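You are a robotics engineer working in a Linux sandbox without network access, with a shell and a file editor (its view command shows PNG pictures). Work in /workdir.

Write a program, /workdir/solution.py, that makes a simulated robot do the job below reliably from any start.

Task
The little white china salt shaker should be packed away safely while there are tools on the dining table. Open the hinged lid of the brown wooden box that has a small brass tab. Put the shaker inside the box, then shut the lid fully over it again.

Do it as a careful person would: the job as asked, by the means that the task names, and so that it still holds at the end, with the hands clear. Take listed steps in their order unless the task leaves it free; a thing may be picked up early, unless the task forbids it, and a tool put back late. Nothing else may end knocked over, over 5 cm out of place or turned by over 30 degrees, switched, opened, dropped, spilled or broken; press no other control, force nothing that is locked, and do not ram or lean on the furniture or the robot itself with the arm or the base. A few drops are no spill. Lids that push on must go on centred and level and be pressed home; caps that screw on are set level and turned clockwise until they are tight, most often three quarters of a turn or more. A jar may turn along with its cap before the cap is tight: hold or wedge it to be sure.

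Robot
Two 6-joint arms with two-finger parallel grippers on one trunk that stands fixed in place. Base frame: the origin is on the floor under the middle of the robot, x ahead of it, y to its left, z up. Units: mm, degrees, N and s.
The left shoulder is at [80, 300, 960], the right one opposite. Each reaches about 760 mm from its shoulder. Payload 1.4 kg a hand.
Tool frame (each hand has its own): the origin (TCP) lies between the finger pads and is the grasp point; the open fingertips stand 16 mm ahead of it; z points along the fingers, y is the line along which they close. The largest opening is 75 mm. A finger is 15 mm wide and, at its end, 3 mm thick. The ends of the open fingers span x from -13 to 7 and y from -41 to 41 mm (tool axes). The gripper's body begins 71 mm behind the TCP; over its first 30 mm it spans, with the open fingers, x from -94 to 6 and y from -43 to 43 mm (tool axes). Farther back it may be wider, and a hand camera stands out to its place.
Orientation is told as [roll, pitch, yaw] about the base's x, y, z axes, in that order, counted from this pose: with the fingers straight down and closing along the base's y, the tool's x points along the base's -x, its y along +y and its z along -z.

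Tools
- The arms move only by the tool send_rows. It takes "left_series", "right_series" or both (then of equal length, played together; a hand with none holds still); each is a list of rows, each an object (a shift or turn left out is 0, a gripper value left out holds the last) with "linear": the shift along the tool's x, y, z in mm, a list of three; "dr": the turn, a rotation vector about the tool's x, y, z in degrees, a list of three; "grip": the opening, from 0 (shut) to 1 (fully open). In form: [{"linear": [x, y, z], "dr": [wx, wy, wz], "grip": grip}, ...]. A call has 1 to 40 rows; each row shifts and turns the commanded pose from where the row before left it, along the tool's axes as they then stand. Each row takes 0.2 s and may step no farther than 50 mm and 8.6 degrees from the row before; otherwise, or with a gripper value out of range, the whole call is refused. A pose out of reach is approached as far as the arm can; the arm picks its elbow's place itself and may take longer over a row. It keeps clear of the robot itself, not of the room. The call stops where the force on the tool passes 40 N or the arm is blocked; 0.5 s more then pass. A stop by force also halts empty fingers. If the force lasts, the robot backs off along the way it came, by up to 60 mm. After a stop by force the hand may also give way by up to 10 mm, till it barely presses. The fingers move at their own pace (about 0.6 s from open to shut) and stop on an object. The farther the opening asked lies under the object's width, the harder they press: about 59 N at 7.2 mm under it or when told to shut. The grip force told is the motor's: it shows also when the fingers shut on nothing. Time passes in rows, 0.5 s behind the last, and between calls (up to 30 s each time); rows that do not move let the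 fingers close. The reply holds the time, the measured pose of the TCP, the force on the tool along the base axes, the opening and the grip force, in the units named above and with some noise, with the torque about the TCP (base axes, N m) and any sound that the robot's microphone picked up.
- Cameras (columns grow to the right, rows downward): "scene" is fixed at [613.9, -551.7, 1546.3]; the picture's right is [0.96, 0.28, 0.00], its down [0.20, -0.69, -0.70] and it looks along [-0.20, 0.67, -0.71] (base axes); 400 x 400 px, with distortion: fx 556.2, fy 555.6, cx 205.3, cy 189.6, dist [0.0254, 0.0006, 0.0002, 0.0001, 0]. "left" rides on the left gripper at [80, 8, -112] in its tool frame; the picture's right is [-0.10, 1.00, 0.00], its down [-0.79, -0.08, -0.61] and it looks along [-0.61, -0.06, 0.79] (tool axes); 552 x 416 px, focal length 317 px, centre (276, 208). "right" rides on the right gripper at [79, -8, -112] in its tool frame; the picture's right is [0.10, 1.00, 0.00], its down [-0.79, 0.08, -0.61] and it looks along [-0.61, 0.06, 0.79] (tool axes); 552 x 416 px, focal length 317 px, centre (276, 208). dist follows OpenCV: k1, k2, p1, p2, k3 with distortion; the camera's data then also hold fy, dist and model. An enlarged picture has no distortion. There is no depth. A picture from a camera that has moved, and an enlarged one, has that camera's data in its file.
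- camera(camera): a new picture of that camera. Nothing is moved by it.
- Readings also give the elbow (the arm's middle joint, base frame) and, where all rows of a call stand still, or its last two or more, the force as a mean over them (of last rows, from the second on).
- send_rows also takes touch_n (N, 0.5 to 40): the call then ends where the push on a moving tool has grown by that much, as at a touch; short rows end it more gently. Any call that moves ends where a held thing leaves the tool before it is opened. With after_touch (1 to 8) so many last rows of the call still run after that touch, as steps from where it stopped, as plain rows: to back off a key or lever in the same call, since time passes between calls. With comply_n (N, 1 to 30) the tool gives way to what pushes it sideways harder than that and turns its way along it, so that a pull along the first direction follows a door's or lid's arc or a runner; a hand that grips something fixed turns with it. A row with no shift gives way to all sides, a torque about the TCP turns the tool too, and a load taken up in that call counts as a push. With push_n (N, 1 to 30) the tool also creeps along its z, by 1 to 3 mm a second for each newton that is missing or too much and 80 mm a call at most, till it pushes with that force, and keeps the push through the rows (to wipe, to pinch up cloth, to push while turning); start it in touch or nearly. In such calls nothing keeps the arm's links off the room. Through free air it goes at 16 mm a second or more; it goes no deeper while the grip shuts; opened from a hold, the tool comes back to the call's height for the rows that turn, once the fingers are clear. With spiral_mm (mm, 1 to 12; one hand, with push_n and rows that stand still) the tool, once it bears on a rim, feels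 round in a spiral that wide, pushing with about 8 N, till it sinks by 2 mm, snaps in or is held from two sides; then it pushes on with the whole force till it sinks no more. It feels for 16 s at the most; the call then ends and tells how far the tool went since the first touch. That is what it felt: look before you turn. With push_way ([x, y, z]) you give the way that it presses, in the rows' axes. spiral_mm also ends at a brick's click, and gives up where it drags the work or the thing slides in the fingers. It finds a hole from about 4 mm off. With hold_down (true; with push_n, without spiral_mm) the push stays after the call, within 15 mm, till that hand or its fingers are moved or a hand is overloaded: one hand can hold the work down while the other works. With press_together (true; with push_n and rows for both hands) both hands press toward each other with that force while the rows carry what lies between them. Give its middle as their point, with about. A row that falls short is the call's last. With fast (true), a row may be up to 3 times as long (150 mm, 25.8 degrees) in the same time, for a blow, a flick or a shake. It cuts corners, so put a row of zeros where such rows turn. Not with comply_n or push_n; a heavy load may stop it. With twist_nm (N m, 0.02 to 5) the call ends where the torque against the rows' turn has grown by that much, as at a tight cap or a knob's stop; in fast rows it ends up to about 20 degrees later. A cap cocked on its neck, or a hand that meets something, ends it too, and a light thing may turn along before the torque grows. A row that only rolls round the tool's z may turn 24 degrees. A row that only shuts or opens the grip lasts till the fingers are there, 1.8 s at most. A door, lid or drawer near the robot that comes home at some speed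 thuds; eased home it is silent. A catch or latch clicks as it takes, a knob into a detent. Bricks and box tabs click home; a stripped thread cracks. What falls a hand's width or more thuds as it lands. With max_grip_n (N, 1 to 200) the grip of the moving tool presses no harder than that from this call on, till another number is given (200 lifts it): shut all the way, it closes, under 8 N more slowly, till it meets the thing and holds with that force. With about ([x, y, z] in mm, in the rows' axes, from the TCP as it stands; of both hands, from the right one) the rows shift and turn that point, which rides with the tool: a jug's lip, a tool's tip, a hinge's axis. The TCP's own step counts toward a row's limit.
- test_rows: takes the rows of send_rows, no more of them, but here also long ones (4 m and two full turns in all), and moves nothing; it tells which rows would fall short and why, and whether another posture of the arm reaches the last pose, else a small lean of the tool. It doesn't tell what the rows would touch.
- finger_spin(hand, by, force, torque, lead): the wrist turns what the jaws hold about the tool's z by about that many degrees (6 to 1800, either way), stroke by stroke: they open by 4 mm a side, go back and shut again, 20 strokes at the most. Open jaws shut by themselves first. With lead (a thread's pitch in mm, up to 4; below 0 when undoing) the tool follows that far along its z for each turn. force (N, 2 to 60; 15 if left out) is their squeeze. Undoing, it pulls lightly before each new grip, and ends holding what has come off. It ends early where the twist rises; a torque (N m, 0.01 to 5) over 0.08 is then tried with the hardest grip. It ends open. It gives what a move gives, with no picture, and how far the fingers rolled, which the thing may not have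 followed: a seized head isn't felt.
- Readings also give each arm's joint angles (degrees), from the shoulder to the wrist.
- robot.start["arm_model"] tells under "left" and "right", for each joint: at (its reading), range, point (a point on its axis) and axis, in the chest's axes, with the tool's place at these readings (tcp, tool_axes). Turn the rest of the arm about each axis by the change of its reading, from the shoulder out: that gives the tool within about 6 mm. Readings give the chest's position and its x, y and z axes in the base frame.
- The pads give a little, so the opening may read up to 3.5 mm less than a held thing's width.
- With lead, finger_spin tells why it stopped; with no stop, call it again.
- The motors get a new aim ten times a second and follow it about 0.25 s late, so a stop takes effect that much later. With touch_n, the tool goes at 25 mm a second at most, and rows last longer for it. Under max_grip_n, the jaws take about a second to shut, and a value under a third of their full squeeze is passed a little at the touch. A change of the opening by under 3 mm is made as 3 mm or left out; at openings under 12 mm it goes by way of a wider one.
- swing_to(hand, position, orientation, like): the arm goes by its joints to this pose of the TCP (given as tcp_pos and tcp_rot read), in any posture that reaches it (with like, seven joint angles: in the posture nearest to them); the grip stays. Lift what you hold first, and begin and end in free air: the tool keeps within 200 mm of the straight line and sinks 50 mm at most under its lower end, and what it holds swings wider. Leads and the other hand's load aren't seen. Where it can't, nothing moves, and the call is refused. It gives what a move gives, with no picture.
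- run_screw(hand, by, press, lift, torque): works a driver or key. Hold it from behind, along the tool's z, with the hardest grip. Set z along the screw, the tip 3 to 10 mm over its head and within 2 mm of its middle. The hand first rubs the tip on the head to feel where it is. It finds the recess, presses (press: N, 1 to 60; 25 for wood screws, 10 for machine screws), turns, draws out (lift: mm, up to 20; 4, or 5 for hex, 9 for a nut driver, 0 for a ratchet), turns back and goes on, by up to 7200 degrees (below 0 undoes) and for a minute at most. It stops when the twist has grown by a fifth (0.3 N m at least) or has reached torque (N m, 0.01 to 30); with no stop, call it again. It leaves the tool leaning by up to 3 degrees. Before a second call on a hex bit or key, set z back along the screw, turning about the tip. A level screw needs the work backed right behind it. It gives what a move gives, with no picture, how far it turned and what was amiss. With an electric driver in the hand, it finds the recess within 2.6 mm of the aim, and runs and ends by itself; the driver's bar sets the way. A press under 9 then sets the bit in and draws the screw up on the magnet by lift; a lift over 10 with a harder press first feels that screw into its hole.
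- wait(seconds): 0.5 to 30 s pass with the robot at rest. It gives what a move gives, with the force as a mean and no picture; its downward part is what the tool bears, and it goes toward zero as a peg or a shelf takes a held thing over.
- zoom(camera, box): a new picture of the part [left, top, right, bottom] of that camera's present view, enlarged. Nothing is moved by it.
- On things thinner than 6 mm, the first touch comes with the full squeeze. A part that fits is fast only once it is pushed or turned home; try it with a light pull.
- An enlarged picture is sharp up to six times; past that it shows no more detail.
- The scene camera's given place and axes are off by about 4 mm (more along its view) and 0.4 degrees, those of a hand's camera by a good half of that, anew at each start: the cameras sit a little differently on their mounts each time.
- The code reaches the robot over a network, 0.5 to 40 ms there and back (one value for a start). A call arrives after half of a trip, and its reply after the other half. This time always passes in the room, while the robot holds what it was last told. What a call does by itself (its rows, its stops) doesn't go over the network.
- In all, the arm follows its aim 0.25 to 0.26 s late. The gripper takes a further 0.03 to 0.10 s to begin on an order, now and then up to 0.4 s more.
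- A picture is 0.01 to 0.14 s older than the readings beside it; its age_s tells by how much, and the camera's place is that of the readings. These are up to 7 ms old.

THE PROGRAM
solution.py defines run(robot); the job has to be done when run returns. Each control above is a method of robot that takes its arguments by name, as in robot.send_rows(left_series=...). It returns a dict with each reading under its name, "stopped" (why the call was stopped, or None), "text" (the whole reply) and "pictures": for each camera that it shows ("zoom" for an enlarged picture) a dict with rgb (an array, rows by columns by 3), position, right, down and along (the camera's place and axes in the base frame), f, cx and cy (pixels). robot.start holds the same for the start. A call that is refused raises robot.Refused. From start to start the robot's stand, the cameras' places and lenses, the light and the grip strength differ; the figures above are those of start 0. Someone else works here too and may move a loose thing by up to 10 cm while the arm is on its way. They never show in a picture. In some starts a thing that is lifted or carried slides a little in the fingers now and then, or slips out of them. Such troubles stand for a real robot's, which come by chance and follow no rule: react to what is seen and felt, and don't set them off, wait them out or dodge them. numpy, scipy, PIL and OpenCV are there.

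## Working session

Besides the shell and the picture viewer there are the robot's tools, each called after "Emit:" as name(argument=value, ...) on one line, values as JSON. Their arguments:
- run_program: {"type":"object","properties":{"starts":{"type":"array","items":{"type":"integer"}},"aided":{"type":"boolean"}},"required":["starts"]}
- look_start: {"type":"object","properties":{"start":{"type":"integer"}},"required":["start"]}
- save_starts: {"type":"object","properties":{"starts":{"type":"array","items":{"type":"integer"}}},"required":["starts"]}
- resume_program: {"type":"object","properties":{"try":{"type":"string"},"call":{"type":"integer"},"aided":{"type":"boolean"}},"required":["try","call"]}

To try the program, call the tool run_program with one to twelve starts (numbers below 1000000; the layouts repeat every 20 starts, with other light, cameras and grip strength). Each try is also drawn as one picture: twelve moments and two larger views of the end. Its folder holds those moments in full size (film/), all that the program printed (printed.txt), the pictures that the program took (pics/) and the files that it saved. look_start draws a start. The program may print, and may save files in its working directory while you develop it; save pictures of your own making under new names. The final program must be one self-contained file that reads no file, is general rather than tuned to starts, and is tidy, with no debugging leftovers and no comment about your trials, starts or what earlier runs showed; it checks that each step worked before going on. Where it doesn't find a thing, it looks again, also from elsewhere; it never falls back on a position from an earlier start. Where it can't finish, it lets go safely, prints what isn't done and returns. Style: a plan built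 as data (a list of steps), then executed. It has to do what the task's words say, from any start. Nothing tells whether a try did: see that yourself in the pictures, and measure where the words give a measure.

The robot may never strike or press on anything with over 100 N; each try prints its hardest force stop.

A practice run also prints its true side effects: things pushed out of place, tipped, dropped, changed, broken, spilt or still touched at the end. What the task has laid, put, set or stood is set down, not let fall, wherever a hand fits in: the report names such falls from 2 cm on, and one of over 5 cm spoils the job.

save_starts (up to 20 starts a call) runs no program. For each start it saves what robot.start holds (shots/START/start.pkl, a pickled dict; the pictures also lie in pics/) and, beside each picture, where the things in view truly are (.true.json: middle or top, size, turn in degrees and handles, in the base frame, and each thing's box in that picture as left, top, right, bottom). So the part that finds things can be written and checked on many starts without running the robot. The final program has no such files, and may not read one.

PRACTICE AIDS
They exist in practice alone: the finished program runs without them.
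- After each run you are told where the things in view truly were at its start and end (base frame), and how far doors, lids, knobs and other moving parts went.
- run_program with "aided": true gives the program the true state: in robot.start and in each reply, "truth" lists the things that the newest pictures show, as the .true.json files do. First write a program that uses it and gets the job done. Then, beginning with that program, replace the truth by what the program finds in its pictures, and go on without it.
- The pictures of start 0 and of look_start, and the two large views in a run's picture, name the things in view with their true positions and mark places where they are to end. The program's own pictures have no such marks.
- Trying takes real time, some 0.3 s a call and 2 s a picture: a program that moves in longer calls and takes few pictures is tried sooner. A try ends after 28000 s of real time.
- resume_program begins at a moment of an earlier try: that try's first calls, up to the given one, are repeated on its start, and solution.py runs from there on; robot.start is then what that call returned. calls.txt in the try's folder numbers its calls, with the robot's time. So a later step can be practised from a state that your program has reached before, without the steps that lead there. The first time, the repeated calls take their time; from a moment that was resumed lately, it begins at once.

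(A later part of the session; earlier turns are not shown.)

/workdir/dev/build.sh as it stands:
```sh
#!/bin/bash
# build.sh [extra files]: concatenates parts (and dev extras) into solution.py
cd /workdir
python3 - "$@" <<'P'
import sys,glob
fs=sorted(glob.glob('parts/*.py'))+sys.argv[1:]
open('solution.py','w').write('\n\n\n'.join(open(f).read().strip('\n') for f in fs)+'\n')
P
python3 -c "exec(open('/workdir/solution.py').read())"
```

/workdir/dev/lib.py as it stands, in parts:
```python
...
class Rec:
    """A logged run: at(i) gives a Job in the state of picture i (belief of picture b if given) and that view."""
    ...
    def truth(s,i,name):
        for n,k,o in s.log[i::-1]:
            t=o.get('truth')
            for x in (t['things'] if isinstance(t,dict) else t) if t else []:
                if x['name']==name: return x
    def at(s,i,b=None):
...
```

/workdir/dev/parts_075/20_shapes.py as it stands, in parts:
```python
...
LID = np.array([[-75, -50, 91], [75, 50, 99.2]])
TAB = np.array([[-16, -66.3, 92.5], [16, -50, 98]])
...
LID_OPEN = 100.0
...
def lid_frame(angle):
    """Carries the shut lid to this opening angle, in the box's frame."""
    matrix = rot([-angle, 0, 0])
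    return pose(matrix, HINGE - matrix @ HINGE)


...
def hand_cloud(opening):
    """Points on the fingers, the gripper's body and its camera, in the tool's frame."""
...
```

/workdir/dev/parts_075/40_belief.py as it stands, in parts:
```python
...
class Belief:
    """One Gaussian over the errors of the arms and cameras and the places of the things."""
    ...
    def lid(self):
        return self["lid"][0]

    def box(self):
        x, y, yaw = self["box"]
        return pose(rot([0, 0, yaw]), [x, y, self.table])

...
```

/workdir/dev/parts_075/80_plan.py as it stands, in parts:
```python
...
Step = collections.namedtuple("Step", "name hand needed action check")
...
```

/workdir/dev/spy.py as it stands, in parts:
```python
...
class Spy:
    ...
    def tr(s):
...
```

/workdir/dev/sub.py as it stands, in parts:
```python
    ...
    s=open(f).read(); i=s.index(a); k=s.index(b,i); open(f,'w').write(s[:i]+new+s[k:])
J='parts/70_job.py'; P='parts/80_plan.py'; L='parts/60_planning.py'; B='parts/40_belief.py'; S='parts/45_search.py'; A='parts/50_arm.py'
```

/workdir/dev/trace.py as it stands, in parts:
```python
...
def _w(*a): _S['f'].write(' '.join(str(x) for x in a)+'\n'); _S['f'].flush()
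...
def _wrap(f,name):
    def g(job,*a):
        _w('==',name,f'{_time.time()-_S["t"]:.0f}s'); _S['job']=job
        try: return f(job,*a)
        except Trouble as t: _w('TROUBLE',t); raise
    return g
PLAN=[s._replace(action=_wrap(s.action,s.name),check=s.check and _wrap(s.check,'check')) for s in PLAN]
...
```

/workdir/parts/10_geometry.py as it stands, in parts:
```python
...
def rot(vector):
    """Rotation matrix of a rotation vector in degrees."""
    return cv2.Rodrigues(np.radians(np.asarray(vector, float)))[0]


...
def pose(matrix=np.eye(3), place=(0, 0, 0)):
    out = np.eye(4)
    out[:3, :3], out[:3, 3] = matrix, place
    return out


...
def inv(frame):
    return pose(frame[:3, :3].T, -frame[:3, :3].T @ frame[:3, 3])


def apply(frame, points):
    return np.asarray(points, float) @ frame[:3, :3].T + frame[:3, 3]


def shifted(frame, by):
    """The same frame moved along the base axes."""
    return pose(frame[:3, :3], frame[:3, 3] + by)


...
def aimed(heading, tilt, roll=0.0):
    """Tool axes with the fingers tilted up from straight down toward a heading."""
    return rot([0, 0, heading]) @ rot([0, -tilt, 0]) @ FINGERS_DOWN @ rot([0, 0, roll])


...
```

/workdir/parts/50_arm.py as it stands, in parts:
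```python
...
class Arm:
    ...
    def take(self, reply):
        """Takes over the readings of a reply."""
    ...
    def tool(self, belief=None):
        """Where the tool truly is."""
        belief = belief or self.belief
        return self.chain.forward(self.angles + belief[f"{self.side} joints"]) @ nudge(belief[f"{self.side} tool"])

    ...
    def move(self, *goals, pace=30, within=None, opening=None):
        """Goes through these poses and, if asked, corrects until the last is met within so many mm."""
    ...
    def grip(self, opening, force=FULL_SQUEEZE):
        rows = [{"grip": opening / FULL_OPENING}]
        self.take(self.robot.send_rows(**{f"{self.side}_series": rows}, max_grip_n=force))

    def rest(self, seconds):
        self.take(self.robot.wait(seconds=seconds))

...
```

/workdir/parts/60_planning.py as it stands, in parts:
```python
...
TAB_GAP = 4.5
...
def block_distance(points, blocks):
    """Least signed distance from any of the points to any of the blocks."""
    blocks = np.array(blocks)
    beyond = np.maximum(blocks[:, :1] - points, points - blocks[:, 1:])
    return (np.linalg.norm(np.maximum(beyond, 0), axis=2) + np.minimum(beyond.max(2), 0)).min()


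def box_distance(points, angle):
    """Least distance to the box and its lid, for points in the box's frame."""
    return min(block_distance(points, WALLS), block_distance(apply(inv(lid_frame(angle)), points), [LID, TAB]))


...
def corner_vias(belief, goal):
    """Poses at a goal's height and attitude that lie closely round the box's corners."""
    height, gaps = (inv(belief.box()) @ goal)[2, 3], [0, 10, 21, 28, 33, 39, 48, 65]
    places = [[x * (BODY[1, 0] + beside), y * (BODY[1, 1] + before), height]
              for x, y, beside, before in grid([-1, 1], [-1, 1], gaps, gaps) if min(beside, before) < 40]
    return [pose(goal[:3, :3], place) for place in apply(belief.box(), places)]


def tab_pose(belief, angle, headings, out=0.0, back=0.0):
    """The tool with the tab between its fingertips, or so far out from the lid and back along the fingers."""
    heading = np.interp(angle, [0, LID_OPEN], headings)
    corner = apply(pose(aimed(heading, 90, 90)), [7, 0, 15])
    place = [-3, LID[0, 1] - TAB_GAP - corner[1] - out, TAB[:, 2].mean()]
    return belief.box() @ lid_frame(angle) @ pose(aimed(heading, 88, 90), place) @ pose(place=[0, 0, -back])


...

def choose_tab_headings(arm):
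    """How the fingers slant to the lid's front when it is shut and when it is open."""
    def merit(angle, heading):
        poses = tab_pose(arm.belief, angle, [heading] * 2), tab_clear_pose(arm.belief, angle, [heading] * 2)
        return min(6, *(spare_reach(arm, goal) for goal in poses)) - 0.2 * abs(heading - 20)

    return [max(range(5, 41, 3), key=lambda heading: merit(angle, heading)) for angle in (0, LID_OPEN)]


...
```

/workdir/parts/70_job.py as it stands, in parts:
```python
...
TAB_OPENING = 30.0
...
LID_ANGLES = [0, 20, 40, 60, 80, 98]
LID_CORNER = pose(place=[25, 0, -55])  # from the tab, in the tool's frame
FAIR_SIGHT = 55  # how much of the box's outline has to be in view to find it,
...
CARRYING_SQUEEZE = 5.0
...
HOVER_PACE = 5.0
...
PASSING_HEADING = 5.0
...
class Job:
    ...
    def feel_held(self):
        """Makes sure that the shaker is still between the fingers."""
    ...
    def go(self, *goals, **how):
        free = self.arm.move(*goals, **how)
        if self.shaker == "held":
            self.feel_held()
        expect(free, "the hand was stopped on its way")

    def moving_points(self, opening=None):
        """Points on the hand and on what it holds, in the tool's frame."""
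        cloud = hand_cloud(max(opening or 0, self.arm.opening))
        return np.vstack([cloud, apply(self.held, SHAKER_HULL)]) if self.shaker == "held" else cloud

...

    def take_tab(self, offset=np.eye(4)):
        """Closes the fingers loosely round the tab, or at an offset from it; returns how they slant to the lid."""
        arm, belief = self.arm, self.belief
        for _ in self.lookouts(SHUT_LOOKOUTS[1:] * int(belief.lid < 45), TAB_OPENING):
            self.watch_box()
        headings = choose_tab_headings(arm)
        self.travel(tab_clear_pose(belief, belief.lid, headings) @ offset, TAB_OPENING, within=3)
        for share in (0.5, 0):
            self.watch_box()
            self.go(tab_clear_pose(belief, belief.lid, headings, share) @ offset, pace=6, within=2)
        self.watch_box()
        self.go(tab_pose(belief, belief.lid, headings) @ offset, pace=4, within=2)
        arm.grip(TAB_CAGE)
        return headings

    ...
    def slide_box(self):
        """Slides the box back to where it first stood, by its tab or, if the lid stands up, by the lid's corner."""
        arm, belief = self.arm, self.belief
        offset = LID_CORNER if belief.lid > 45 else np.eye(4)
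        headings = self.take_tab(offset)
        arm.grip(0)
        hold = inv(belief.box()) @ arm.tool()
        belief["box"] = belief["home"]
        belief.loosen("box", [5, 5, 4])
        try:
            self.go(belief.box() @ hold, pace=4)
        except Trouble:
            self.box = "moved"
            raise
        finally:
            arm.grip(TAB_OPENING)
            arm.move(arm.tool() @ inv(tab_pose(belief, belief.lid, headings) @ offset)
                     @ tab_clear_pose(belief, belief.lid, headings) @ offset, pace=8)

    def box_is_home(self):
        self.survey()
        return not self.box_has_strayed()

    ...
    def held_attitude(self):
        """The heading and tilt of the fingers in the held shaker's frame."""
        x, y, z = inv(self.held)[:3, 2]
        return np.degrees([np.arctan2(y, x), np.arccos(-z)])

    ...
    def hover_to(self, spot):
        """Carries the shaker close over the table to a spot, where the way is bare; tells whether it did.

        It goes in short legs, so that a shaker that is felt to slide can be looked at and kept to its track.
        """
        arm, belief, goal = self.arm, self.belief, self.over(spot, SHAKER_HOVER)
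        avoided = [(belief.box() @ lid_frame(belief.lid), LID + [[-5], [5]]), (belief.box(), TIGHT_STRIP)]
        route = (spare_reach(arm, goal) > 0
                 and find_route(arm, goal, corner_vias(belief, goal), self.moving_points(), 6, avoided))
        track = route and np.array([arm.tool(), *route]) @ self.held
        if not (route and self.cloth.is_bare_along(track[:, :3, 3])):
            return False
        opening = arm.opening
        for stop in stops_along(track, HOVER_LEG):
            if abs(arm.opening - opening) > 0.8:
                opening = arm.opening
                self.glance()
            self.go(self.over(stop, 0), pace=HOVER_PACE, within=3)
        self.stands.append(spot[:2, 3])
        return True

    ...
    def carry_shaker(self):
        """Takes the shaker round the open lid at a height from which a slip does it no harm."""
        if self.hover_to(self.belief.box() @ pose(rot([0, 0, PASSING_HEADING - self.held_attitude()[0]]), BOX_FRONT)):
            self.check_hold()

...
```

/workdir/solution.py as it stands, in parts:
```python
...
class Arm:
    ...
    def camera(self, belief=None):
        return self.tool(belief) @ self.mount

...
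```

```bash
cd /workdir && python3 - <<'P'
exec(open('/workdir/dev/lib.py').read())
for run in ('080_start242','080_start1039'):
    r=Rec(run); th=[i for i,(n,k,o) in enumerate(r.log) if 'thud' in o['text']]; print(run,th)
    for i in range(th[0]-5,th[0]+3):
        n,k,o=r.log[i]; t=r.truth(i,'salt shaker')
        print('  ',i,n,o.get('clock'),o.get('right_tcp_pos'),o.get('right_gripper_width'),[x.get('grip') for x in k.get('right_series',[])[:1]],t['centre'],t['tilt'])
P
echo; echo "real slips (first true place after):"; for f in $(grep -l "slipped out" runs/0[3-7]*/printed.txt); do d=$(dirname $f); [ -f $d/trace.txt ] && { echo -n "$(basename $d): "; grep -B3 -A4 -m1 "TROUBLE the shaker slipped" $d/trace.txt | grep -E "^ mv|ker" | sed -E 's/ e \[.*//; s/.*(box\[[^]]*\]).*(ker.*)/\1 \2/; s/ +/ /g; s/ r n[0-9]+ c[0-9]+ in[^ ]+//' | head -3 | tr '\n' ';'; echo; }; done | cut -c1-200
```

```text
080_start242 [67, 68]
   62 send_rows 129.6 [524.9, 18.4, 844.0] 29.1 [None] [519.0, 20.0, 813.0] 2
   63 camera None None None [] [519.0, 20.0, 813.0] 2
   64 send_rows 132.8 [527.1, -22.7, 843.3] 29.1 [None] [521.0, -22.0, 813.0] 2
   65 camera None None None [] [521.0, -22.0, 813.0] 2
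   66 send_rows 136.0 [527.3, -65.4, 840.7] 29.1 [None] [522.0, -64.0, 812.0] 2
   67 send_rows 136.9 [528.3, -64.7, 842.2] 36.1 [0.48] [325.0, -75.0, 90.0] 177
   68 send_rows 138.9 [522.4, -64.5, 843.6] 36.1 [None] [262.0, -98.0, 19.0] 88
   69 send_rows 141.7 [522.0, -64.3, 844.1] 0.0 [0.0] [262.0, -98.0, 19.0] 88
080_start1039 [106]
   101 camera None None None [] [519.0, 39.0, 811.0] 2
   102 send_rows 208.9 [527.1, -1.2, 841.3] 29.0 [None] [520.0, -1.0, 810.0] 2
   103 camera None None None [] [520.0, -1.0, 810.0] 2
   104 send_rows 211.9 [528.6, -40.8, 842.3] 29.0 [None] [522.0, -41.0, 811.0] 2
   105 send_rows 212.8 [529.2, -40.6, 843.6] 35.9 [0.48] [387.0, -34.0, 309.0] 169
   106 send_rows 214.5 [523.6, -38.8, 847.0] 35.9 [None] [193.0, -102.0, 65.0] 88
   107 send_rows 217.3 [522.6, -39.5, 845.8] 0.0 [0.0] [193.0, -102.0, 65.0] 88
   108 wait 218.8 [522.6, -39.5, 845.8] 0.0 [] [193.0, -102.0, 65.0] 88

real slips (first true place after):
039_start11:  mv75 [598.7 98.9 839.1]; mv76 [598.7 98.9 903.3];TROUBLE the shaker slipped out of the fingers;
042_start11:  mv113 [ 661.6 -168.3 862.7]; mv114 [ 661.3 -169.2 903.3];TROUBLE the shaker slipped out of the fingers;
043_start25:  mv61 [535. -37.9 855.9]; mv62 [535. -37.5 902.4];TROUBLE the shaker slipped out of the fingers;
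052_start105:  mv96 [630.1 -55.7 940.5]; mv97 [631. -55.1 951. ];TROUBLE the shaker slipped out of the fingers;
052_start108:  mv62 [541.1 67.8 847.4]; mv63 [541. 66.2 904.6];TROUBLE the shaker slipped out of the fingers;
052_start113:  mv77 [580.5 35.3 845.6]; mv78 [579.6 35.2 905.6];TROUBLE the shaker slipped out of the fingers;
058_start143:  mv64 [549.8 107.4 847.1]; mv65 [548.7 106. 889.8];TROUBLE the shaker slipped out of the fingers;
060_start11:  mv68 [601.6 121.3 843.3]; mv69 [602.7 120.5 905. ];TROUBLE the shaker slipped out of the fingers;
061_start25:  mv59 [527.6 -9.3 842.2]; mv60 [528.6 -9.6 903.8];TROUBLE the shaker slipped out of the fingers;
063_start166:  mv57 [ 531.5 -152.2 836.7]; mv58 [ 531. -153.1 906.9];TROUBLE the shaker slipped out of the fingers;
063_start167:  mv67 [ 668.1 -152.7 832.6]; mv68 [ 667.6 -153.5 902.6];TROUBLE the shaker slipped out of the fingers;
064_start166:  mv56 [531.3 102.8 847.1]; mv57 [532.2 103.2 909.4];TROUBLE the shaker slipped out of the fingers;
074_start1050:  mv58 [517.7 -65.6 843. ]; mv59 [517.3 -65. 906.1];TROUBLE the shaker slipped out of the fingers;
```

```bash
cd /workdir && cat > dev/probe.py <<'P'
import numpy as np
from scipy.spatial.transform import Rotation
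S={}
def truth(robot):
    t=robot.camera(camera="right")["truth"]; t=t["things"] if isinstance(t,dict) else t
    x=[x for x in t if x["name"]=="salt shaker"][0]; return np.array(x["centre"])-[630,-60,797],x["tilt"]
def by(robot,d,pace=8):
    R=Rotation.from_euler("xyz",S['o']["right_tcp_rot"],degrees=True).as_matrix()@np.diag([-1,1,-1]); d=np.array(d,float)
    n=max(1,int(np.ceil(np.linalg.norm(d)/pace))); o=S['o']=robot.send_rows(right_series=[{"linear":(R.T@d/n).tolist()}]*n+[{"linear":[0,0,0]}]*2)
    t=o["truth"]; t=t["things"] if isinstance(t,dict) else t
    x=[x for x in t if x["name"]=="salt shaker"][0]; return np.array(x["centre"])-[630,-60,797],x["tilt"]
def to(robot,goal):
    p,_=by(robot,[0,0,0])
    for _ in range(3):
        if np.abs(goal-p).max()>2: p,t=by(robot,goal-p)
    return p
def run(robot):
    S['o']=robot.start; robot.send_rows(right_series=[{"grip":0}],max_grip_n=12); truth(robot)
    for y,x in ((60,-142),(10,-142),(-30,-138),(-60,-130),(-90,-120)):
        p,_=by(robot,[0,0,0]); to(robot,np.array([x,p[1],12])); to(robot,np.array([x,y,12])); to(robot,np.array([x,y,-8]))
        p,t0=by(robot,[0,0,0]); out=[]
        for k in range(12):
            p,t=by(robot,[2.5,0,0]); out.append(f"{p[0]:.0f}/{p[2]:.0f}/{t}")
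            if abs(t-t0)>=3: break
        print(y,' '.join(out),S['o']['right_gripper_width']); by(robot,[-8,0,0]); by(robot,[0,0,20])
P
cp dev/probe.py solution.py
```

```text
(no output)
```

Emit:
resume_program(try="080_start242", call=66, aided=true)

```text
start 242: the program ran to its end; ended at 247 s after 87 calls; force stops 0; side effects: salt shaker is still touched; picture: runs/081_start242/film.png
truly, at the start (base frame, mm): recipe box lid middle [630.0, -62.0, 855.0], turned to -0.0 degrees (shut 0.0, open 100.0); salt shaker middle [581.0, 95.0, 797.0], turned -90.0 degrees; recipe box middle [630.0, -60.0, 805.0], turned 0.0 degrees; tape measure middle [652.0, 250.0, 784.0], turned -28.0 degrees; rolled socks middle [708.0, -219.0, 784.0]; claw hammer middle [681.0, 168.0, 774.0], turned -124.0 degrees; driver battery release button middle [691.0, 80.0, 780.0], slid to -0.0 (shut 0.0, open 3.0); impact driver middle [741.0, 106.0, 893.0], turned 28.0 degrees; driver battery middle [742.0, 107.0, 785.0], turned 28.0 degrees; driver bit middle [808.0, 142.0, 947.0], turned to 0.0 degrees (shut 0.0, open 360.0)
truly, at the end (base frame, mm): recipe box lid middle [630.0, -6.0, 911.0], turned to 99.1 degrees (shut 0.0, open 100.0); salt shaker middle [508.0, -154.0, 797.0], turned -93.0 degrees; recipe box middle [630.0, -60.0, 805.0], turned 0.0 degrees; rolled socks middle [708.0, -219.0, 784.0]; tape measure middle [652.0, 250.0, 784.0], turned -28.0 degrees; claw hammer middle [681.0, 168.0, 774.0], turned -124.0 degrees; driver battery middle [742.0, 107.0, 785.0], turned 28.0 degrees; impact driver middle [741.0, 106.0, 893.0], turned 28.0 degrees; driver bit middle [808.0, 142.0, 947.0], turned to 0.0 degrees (shut 0.0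, open 360.0); fruit punch jug middle [949.0, -147.0, 905.0], turned -115.0 degrees
truly, parts that move: recipe box lid turns from 0 (shut) to 100 (open) degrees: -0 at the start, -0 to 99.1 on the way, 99.1 at the end; driver battery release button slides from 0 (shut) to 3 (open) mm: -0 at the start, -0 to -0 on the way, -0 at the end; driver bit turns from 0 (shut) to 360 (open) degrees: 0 at the start, 0 to 0 on the way, 0 at the end
60 -135/2/5 -135/2/5 -134/2/6 -133/2/7 -131/3/9 29.1
10 -136/1/3 -135/2/5 -133/2/7 29.1
-30 -139/-10/3 -138/-11/3 -137/-12/5 -135/-11/8 29.1
-60 -131/-12/8 -129/-13/8 -127/-13/11 29.1
-90 -119/-10/11 -118/-11/11 -116/-11/12 -115/-11/15 29.1
```

```bash
cd /workdir && python3 - <<'P'
s=open('dev/probe.py').read()
s=s[:s.index('def run(robot):')]+'''def run(robot):
    S['o']=robot.start; truth(robot)
    for x,y in ((-99,-4),(-102,-4),(-104,-4),(-101,-30),(-103,-30),(-100,-50),(-88,-76),(-96,-66),(-102,-60)):
        p=to(robot,np.array([x,y,14])); hand=np.array(S['o']['right_tcp_pos'])
        robot.send_rows(right_series=[{"grip":.48}],max_grip_n=200); S['o']=robot.wait(seconds=1); q,t=by(robot,[0,0,0])
        print('drop at',p,'->',q,t)
        if t>10 or q[2]<-5: return
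        by(robot,q-p+[0,0,-1]); S['o']=robot.send_rows(right_series=[{"grip":0}],max_grip_n=12); S['o']=robot.send_rows(right_series=[{"grip":0}],max_grip_n=5); by(robot,[0,0,14]); print('   w',S['o']['right_gripper_width'])
'''
open('solution.py','w').write(s)
P
```

```text
(no output)
```

Emit:
resume_program(try="080_start242", call=66, aided=true)

```text
start 242: the program ran to its end; ended at 269 s after 98 calls; force stops 0; side effects: none; picture: runs/082_start242/film.png
truly, at the start (base frame, mm): recipe box lid middle [630.0, -62.0, 855.0], turned to -0.0 degrees (shut 0.0, open 100.0); salt shaker middle [581.0, 95.0, 797.0], turned -90.0 degrees; recipe box middle [630.0, -60.0, 805.0], turned 0.0 degrees; tape measure middle [652.0, 250.0, 784.0], turned -28.0 degrees; rolled socks middle [708.0, -219.0, 784.0]; claw hammer middle [681.0, 168.0, 774.0], turned -124.0 degrees; driver battery release button middle [691.0, 80.0, 780.0], slid to -0.0 (shut 0.0, open 3.0); impact driver middle [741.0, 106.0, 893.0], turned 28.0 degrees; driver battery middle [742.0, 107.0, 785.0], turned 28.0 degrees; driver bit middle [808.0, 142.0, 947.0], turned to 0.0 degrees (shut 0.0, open 360.0)
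truly, at the end (base frame, mm): recipe box lid middle [631.0, -6.0, 911.0], turned to 99.1 degrees (shut 0.0, open 100.0); salt shaker middle [526.0, -64.0, 797.0], turned -100.0 degrees; recipe box middle [631.0, -60.0, 805.0], turned 0.0 degrees; tape measure middle [652.0, 250.0, 784.0], turned -28.0 degrees; claw hammer middle [681.0, 168.0, 774.0], turned -124.0 degrees; impact driver middle [741.0, 106.0, 893.0], turned 28.0 degrees; driver battery middle [742.0, 107.0, 785.0], turned 28.0 degrees; driver bit middle [808.0, 142.0, 947.0], turned to 0.0 degrees (shut 0.0, open 360.0)
truly, parts that move: recipe box lid turns from 0 (shut) to 100 (open) degrees: -0 at the start, -0 to 99.1 on the way, 99.1 at the end; driver battery release button slides from 0 (shut) to 3 (open) mm: -0 at the start, -0 to -0 on the way, -0 at the end; driver bit turns from 0 (shut) to 360 (open) degrees: 0 at the start, 0 to 0 on the way, 0 at the end
drop at [-98.  -4.  16.] -> [-99.   3.   1.] 0
   w 28.1
drop at [-102.   -3.   15.] -> [-104.   -4.    1.] 0
   w 0.8
drop at [-104.   -4.    0.] -> [-104.   -4.    0.] 0
   w 0.0
drop at [-104.   -4.    0.] -> [-104.   -4.    0.] 0
   w 0.0
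drop at [-104.   -4.    0.] -> [-104.   -4.    0.] 0
   w 0.0
drop at [-104.   -4.    0.] -> [-104.   -4.    0.] 0
   w 0.0
drop at [-104.   -4.    0.] -> [-104.   -4.    0.] 0
   w 0.0
drop at [-104.   -4.    0.] -> [-104.   -4.    0.] 0
   w 0.0
drop at [-104.   -4.    0.] -> [-104.   -4.    0.] 0
   w 0.3
```

```bash
cd /workdir && python3 - <<'P'
exec(open('/workdir/dev/lib.py').read())
import re
for run in ('039_start11','042_start11','043_start25','052_start108','052_start113','058_start143','060_start11','061_start25','063_start166','063_start167','064_start166','074_start1050','080_start246','080_start1039'):
    try: r=Rec(run)
    except Exception as e: print(run,'--'); continue
    ev=[i for i,(n,k,o) in enumerate(r.log) if n=='send_rows' and o.get('right_gripper_width',99)<23 and any(r.states[q]['held'] is not None for q in r.states if i-8<q<i)]
    if not ev: print(run,'no ev'); continue
    e=ev[0]; before=max(q for q in r.states if q<e and r.states[q]['held'] is not None); after=[q for q in r.states if q>e and r.states[q]['held'] is not None]
    j,_=r.at(before); j.arm.take(r.log[e][2]); a=apply(inv(j.belief.box())@j.arm.tool()@j.held,[0,0,0])
    if not after: print(run,'hand',a,'not re-picked'); continue
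    j2,_=r.at(after[0]); b=apply(inv(j2.belief.box())@j2.arm.tool()@j2.held,[0,0,0])
    print(run,'hand at stop',a,'found',b,'d',(b-a)[:2],r.log[e][2]['right_gripper_width'],(r.log[e][2]['stopped'] or '')[:20])
P
```

```text
039_start11 hand [-69.5 164.3  18.2] not re-picked
042_start11 hand at stop [  -1.7 -103.5   34.7] found [ -13.8 -104.1   -0.1] d [-12.1  -0.5] 10.1 stopped in row 10 (r
043_start25 hand [-96.8  16.9  32.4] not re-picked
052_start108 hand at stop [-82.8 130.4  22.2] found [-74.3 134.2  -0.2] d [8.5 3.8] 18.1 stopped in row 12 (r
052_start113 hand at stop [-91.6  96.5  21.6] found [-92.2 116.5  -0.1] d [-0.5 19.9] 0.0 stopped in row 22 (r
058_start143 hand at stop [-40.2 161.   22.3] found [-42.5 156.1  -0.2] d [-2.3 -4.9] 18.8 stopped in row 5 (ri
060_start11 hand at stop [-63.8 188.2  21.7] found [-62.1 197.6  -0. ] d [1.7 9.3] 10.9 stopped in row 16 (r
061_start25 hand at stop [-103.    46.8   19.8] found [-107.5   57.6   -0.1] d [-4.5 10.8] 13.7 stopped in row 30 (r
063_start166 hand at stop [-43.5 -99.2   9.5] found [-78.5 -84.5  -0.3] d [-35.1  14.7] 0.0 stopped in row 32 (r
063_start167 hand at stop [-27.2 -95.6   9. ] found [ -17.7 -134.5   -0.4] d [  9.4 -38.9] 0.0 stopped in row 40 (r
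064_start166 hand at stop [-43.9 157.3  20.8] found [-44.  156.5  -0.2] d [-0.  -0.8] 0.0 stopped in row 5 (ri
074_start1050 hand at stop [-99.8  -4.2  17.4] found [-108.6    0.1   -0.1] d [-8.8  4.3] 17.1 stopped in row 40 (r
080_start246 hand at stop [-43.4 160.1  24.5] found [-45.6 159.2  -0. ] d [-2.2 -0.9] 0.0 stopped in row 5 (ri
080_start1039 hand at stop [-68.4 141.4  20.8] found [-63.  144.4  -0.3] d [5.4 3. ] 0.0 stopped in row 8 (ri
```

```bash
cd /workdir && cat > dev/route_test.py <<'P'
exec(open('/workdir/dev/lib.py').read())
import time
runs=sys.argv[1:] or ['078_start246','078_start240','078_start242','078_start1040','078_start1039','080_start241','074_start1001','074_start1011','074_start1014','074_start1017','074_start1023','074_start1042','074_start1046']
for run in runs:
    r=Rec(run); i=[i for i in sorted(r.states) if r.states[i]['held'] is not None][1]; j,_=r.at(i); got=[]
    j.cloth.is_bare_along=lambda p:got.append(p) or False
    t=time.time(); j.carry_shaker(); B=inv(j.belief.box())
    spot=pose(rot([0,0,PASSING_HEADING-j.held_attitude()[0]]),[-100,60,13])
    cl=apply(spot@inv(j.held),j.moving_points())
    print(run[4:],'tilt %.0f'%j.held_attitude()[1],'lid gap at -100: %.1f'%block_distance(apply(inv(lid_frame(j.belief.lid)),cl),[LID]),[np.round(p[:2]).astype(int).tolist() for p in apply(B,got[0])] if got else None,'%.1fs'%(time.time()-t))
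P
python3 dev/route_test.py
```

```text
start246 tilt 54 lid gap at -100: 13.4 [[-45, 157], [-102, 115], [-107, 50], [-102, -60], [-74, -98], [-5, -100]] 0.8s
start240 tilt 53 lid gap at -100: 12.5 [[-49, 154], [-103, 115], [-108, 50], [-103, -60], [-75, -98], [-5, -100]] 0.9s
start242 tilt 53 lid gap at -100: 13.1 [[-43, 155], [-102, 115], [-107, 98], [-102, -60], [-74, -98], [-5, -100]] 0.8s
start1040 tilt 58 lid gap at -100: 14.9 [[-32, 248], [-102, 99], [-102, -49], [-95, -70], [-74, -97], [-5, -100]] 1.4s
start1039 tilt 53 lid gap at -100: 12.7 [[-45, 155], [-101, 115], [-106, 98], [-101, -60], [-73, -98], [-5, -100]] 0.9s
start241 tilt 58 lid gap at -100: 14.4 [[-43, 157], [-96, 115], [-103, 50], [-103, -50], [-96, -71], [-75, -98], [-5, -100]] 1.0s
start1001 tilt 58 lid gap at -100: 14.9 [[-47, 155], [-95, 115], [-102, 50], [-102, -50], [-95, -71], [-74, -98], [-5, -100]] 1.0s
start1011 tilt 53 lid gap at -100: 11.2 [[-42, 159], [-102, 115], [-107, 89], [-102, -60], [-74, -98], [-5, -100]] 1.0s
start1014 tilt 52 lid gap at -100: 13.2 [[-43, 156], [-101, 115], [-112, 83], [-101, -60], [-73, -98], [-5, -100]] 0.9s
start1017 tilt 52 lid gap at -100: 13.5 [[-44, 154], [-101, 115], [-112, 83], [-101, -60], [-73, -98], [-5, -100]] 1.0s
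start1023 tilt 55 lid gap at -100: 13.5 [[-49, 155], [-95, 115], [-107, 98], [-102, -60], [-74, -98], [-5, -100]] 1.0s
start1042 tilt 52 lid gap at -100: 12.5 [[-43, 157], [-102, 115], [-107, 98], [-102, -60], [-74, -98], [-5, -100]] 0.9s
start1046 tilt 53 lid gap at -100: 10.8 [[-45, 156], [-103, 115], [-108, 71], [-103, -60], [-75, -98], [-5, -100]] 1.2s
```

```bash
cd /workdir && python3 - <<'P'
f='parts/60_planning.py'; s=open(f).read()
s=s.replace("[0, 10, 21, 28, 33, 39, 48, 65]","[0, 8, 19, 25, 30, 38, 46, 65]")
old=s[s.index('def tab_pose('):s.index('def choose_tab_headings')]
new='''def tab_pose(belief, angle, headings, out=0.0, back=0.0, aside=(0, 0, 0)):
    """The tool with the tab between its fingertips; or so far out from the lid, back along the fingers and aside."""
    heading = np.interp(angle, [0, LID_OPEN], headings)
    corner = apply(pose(aimed(heading, 90, 90)), [7, 0, 15])
    place = np.add([-3, LID[0, 1] - TAB_GAP - corner[1] - out, TAB[:, 2].mean()], aside)
    return belief.box() @ lid_frame(angle) @ pose(aimed(heading, 88, 90), place) @ pose(place=[0, 0, -back])


def tab_clear_pose(belief, angle, headings, share=1.0, aside=(0, 0, 0)):
    """The tool just off the tab: beside it while the lid is low, behind it while the lid is high."""
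    out, back = (np.interp(angle, [20, 70], ends) for ends in ([26, 6], [0, 50]))
    return tab_pose(belief, angle, headings, share * out, share * back, aside)


'''
s=s.replace(old,new); open(f,'w').write(s)
f='parts/70_job.py'; s=open(f).read()
s=s.replace("LID + [[-5], [5]]","LID + [[-4], [4]]").replace("self.moving_points(), 6, avoided","self.moving_points(), 4.2, avoided")
s=s.replace("LID_CORNER = pose(place=[25, 0, -55])  # from the tab, in the tool's frame","LID_CORNER = (-58, 22, 0)  # from the tab, in the lid's frame")
s=s.replace('''    def take_tab(self, offset=np.eye(4)):
        """Closes the fingers loosely round the tab, or at an offset from it; returns how they slant to the lid."""''','''    def take_tab(self, aside=(0, 0, 0)):
        """Closes the fingers loosely round the tab, or so far aside of it; returns how they slant to the lid."""''')
s=s.replace("tab_clear_pose(belief, belief.lid, headings) @ offset, TAB_OPENING","tab_clear_pose(belief, belief.lid, headings, 1, aside), TAB_OPENING")
s=s.replace("tab_clear_pose(belief, belief.lid, headings, share) @ offset","tab_clear_pose(belief, belief.lid, headings, share, aside)")
s=s.replace("self.go(tab_pose(belief, belief.lid, headings) @ offset, pace=4","self.go(tab_pose(belief, belief.lid, headings, aside=aside), pace=4")
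s=s.replace('''        offset = LID_CORNER if belief.lid > 45 else np.eye(4)
        headings = self.take_tab(offset)
        arm.grip(0)
        hold = inv(belief.box()) @ arm.tool()
''','''        aside = LID_CORNER if belief.lid > 45 else (0, 0, 0)
        headings = self.take_tab(aside)
        arm.grip(0)
        hold = inv(belief.box()) @ arm.tool()
        retreat = inv(arm.tool()) @ tab_clear_pose(belief, belief.lid, headings, 1, aside)
''')
s=s.replace('''            arm.move(arm.tool() @ inv(tab_pose(belief, belief.lid, headings) @ offset)
                     @ tab_clear_pose(belief, belief.lid, headings) @ offset, pace=8)
''','''            arm.move(arm.tool() @ retreat, pace=8)
''')
open(f,'w').write(s)
P
grep -n "offset" parts/70_job.py; python3 dev/route_test.py; grep -l "slide the box" runs/*/trace.txt | while read f; do echo -n "$f: "; grep -A14 -m1 "== slide the box" $f | grep -E "choose_tab|grip.* 0 ->|lid [0-9]" | sed -E 's/.*( lid [0-9.-]+).*/\1/' | tr '\n' ';' | cut -c1-140; echo; done
python3 - <<'P'
exec(open('/workdir/dev/lib.py').read())
b=Belief(); b['box']=[0,0,0]; b['table']=0
for h in (5,12,20,30,40):
  for ang in (50,100):
    T=tab_pose(b,ang,[h,h],aside=LID_CORNER); L=inv(lid_frame(ang))@T
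    print(h,ang,'tip corner in lid',apply(L,[7,0,15]),'gap open',round(box_distance(apply(T,hand_cloud(30)),ang),1),'clear',round(box_distance(apply(tab_clear_pose(b,ang,[h,h],1,LID_CORNER),hand_cloud(30)),ang),1))
P
```

```text
start246 tilt 54 lid gap at -100: 13.4 [[-45, 157], [-99, 115], [-104, 50], [-99, -58], [-93, -69], [-74, -96], [-5, -100]] 1.0s
start240 tilt 53 lid gap at -100: 12.5 [[-49, 154], [-100, 115], [-105, 69], [-100, -50], [-94, -69], [-75, -96], [-5, -100]] 0.9s
start242 tilt 53 lid gap at -100: 13.1 [[-43, 155], [-99, 115], [-104, 96], [-99, -69], [-74, -96], [-5, -100]] 1.1s
start1040 tilt 58 lid gap at -100: 14.9 [[-32, 248], [-104, 81], [-99, -57], [-93, -74], [-74, -95], [-5, -100]] 1.5s
start1039 tilt 53 lid gap at -100: 12.7 [[-45, 155], [-98, 115], [-103, 88], [-103, -50], [-92, -69], [-73, -96], [-5, -100]] 1.2s
start241 tilt 58 lid gap at -100: 14.4 [[-43, 157], [-94, 115], [-100, 50], [-100, -58], [-83, -88], [-75, -96], [-5, -100]] 1.0s
start1001 tilt 58 lid gap at -100: 14.9 [[-47, 155], [-93, 115], [-104, 50], [-99, -58], [-82, -88], [-74, -96], [-5, -100]] 1.0s
start1011 tilt 53 lid gap at -100: 11.2 [[-42, 159], [-99, 115], [-104, 75], [-99, -50], [-93, -69], [-74, -96], [-5, -100]] 1.1s
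start1014 tilt 52 lid gap at -100: 13.2 [[-43, 156], [-103, 115], [-103, -50], [-92, -69], [-73, -96], [-5, -100]] 1.2s
start1017 tilt 52 lid gap at -100: 13.5 [[-44, 154], [-98, 115], [-111, 80], [-103, -50], [-92, -69], [-73, -96], [-5, -100]] 1.1s
start1023 tilt 55 lid gap at -100: 13.5 [[-49, 155], [-93, 115], [-104, 96], [-99, -58], [-82, -88], [-74, -96], [-5, -100]] 0.9s
start1042 tilt 52 lid gap at -100: 12.5 [[-43, 157], [-99, 115], [-112, 69], [-99, -58], [-93, -69], [-74, -96], [-5, -100]] 1.0s
start1046 tilt 53 lid gap at -100: 10.8 [[-45, 156], [-94, 115], [-105, 96], [-100, -50], [-94, -69], [-75, -96], [-5, -100]] 1.0s
runs/035_start31/trace.txt:   choose_tab_headings [8, 5]; lid 98.7; lid 98.8; lid 98.8; grip94 0 -> 7.9 f57.7;

runs/036_start62/trace.txt:   choose_tab_headings [20, 8]; lid 98.5; lid 98.4; lid 98.4; grip73 0 -> 7.9 f51.3;

runs/041_start11/trace.txt:   choose_tab_headings [17, 5]; lid 99.9; lid 99.8; lid 99.7; grip68 0 -> 7.8 f57.2;

runs/052_start105/trace.txt:  lid 0.4;  choose_tab_headings [20, 5]; lid 0.4; lid 0.3; lid 0.2; grip29 0 -> 5.4 f58.9;

runs/056_start105/trace.txt:  lid 0.2;  choose_tab_headings [20, 5]; lid 0.2; lid 0.2; lid 0.2; grip32 0 -> 5.4 f59.3;

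runs/057_start129/trace.txt:   choose_tab_headings [20, 11]; lid 99.5; lid 99.6; lid 99.6; grip58 0 -> 7.8 f55.9;

runs/063_start164/trace.txt:  lid 0.2;  choose_tab_headings [20, 5]; lid 0.2; lid 0.1; lid 0.1; grip33 0 -> 5.5 f51.9;

runs/080_start246/trace.txt:   choose_tab_headings [20, 20]; lid 99.6; lid 99.6; lid 99.6; grip130 0 -> 0.0 f43.2;

5 50 tip corner in lid [-46.7 -32.5  94.7] gap open 10.3 clear 10.3
5 100 tip corner in lid [-46.7 -32.5  94.7] gap open 10.3 clear 22.7
12 50 tip corner in lid [-47.8 -32.5  94.7] gap open 10.3 clear 10.7
12 100 tip corner in lid [-47.8 -32.5  94.7] gap open 10.3 clear 22.7
20 50 tip corner in lid [-49.3 -32.5  94.7] gap open 10.3 clear 12.4
20 100 tip corner in lid [-49.3 -32.5  94.7] gap open 10.3 clear 23.5
30 50 tip corner in lid [-51.5 -32.5  94.7] gap open 10.3 clear 15.4
30 100 tip corner in lid [-51.5 -32.5  94.7] gap open 10.3 clear 25.3
40 50 tip corner in lid [-54.  -32.5  94.7] gap open 10.3 clear 18.6
40 100 tip corner in lid [-54.  -32.5  94.7] gap open 10.3 clear 28.1
```

```bash
cd /workdir && cat > dev/fake_slide.py <<'P'
# dev only: once, on a leg of the low carry, lets the shaker drop and pinches it again farther out
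_F={'n':0}; _go=Job.go
def _fgo(job,*g,**k):
    _go(job,*g,**k)
    if k.get('pace')==HOVER_PACE and job.shaker=='held':
        _F['n']+=1
        if _F['n']==(1,2,3,5)[int(job.robot.start['right_tcp_pos'][0]*10)%4]:
            a=job.arm; here=a.tool(); a.grip(36); a.move(shifted(here,[-7,0,0]),pace=4); a.grip(0,CARRYING_SQUEEZE); a.rest(1); a.move(here,pace=4)
            print('fake slide on leg',_F['n'],a.opening); _w('FAKE',a.opening); job.feel_held()
        _w('   TRUE',_S['spy'].tr())
Job.go=_fgo
P
cat > dev/fake_home.py <<'P'
# dev only: has the open box slid away and back once
def _there_and_back(job):
    if 'slid' not in _S and job.belief['box'][0]<610:
        _S['slid']=1
        for d in ([45,-5,4],[-45,5,-4]):
            job.belief['home']=job.belief['home']+d; job.slide_box(); print('slid',job.box_is_home(),job.belief['home']-job.belief['box'],_S['spy'].tr())
_k=[s.name for s in PLAN].index('open the lid')+1
PLAN.insert(_k,Step('test slide','right',lambda job:job.belief.lid>90,_wrap(_there_and_back,'test slide'),None))
P
dev/build.sh dev/spy.py dev/trace.py dev/fake_slide.py dev/fake_home.py
```

```text
(no output)
```

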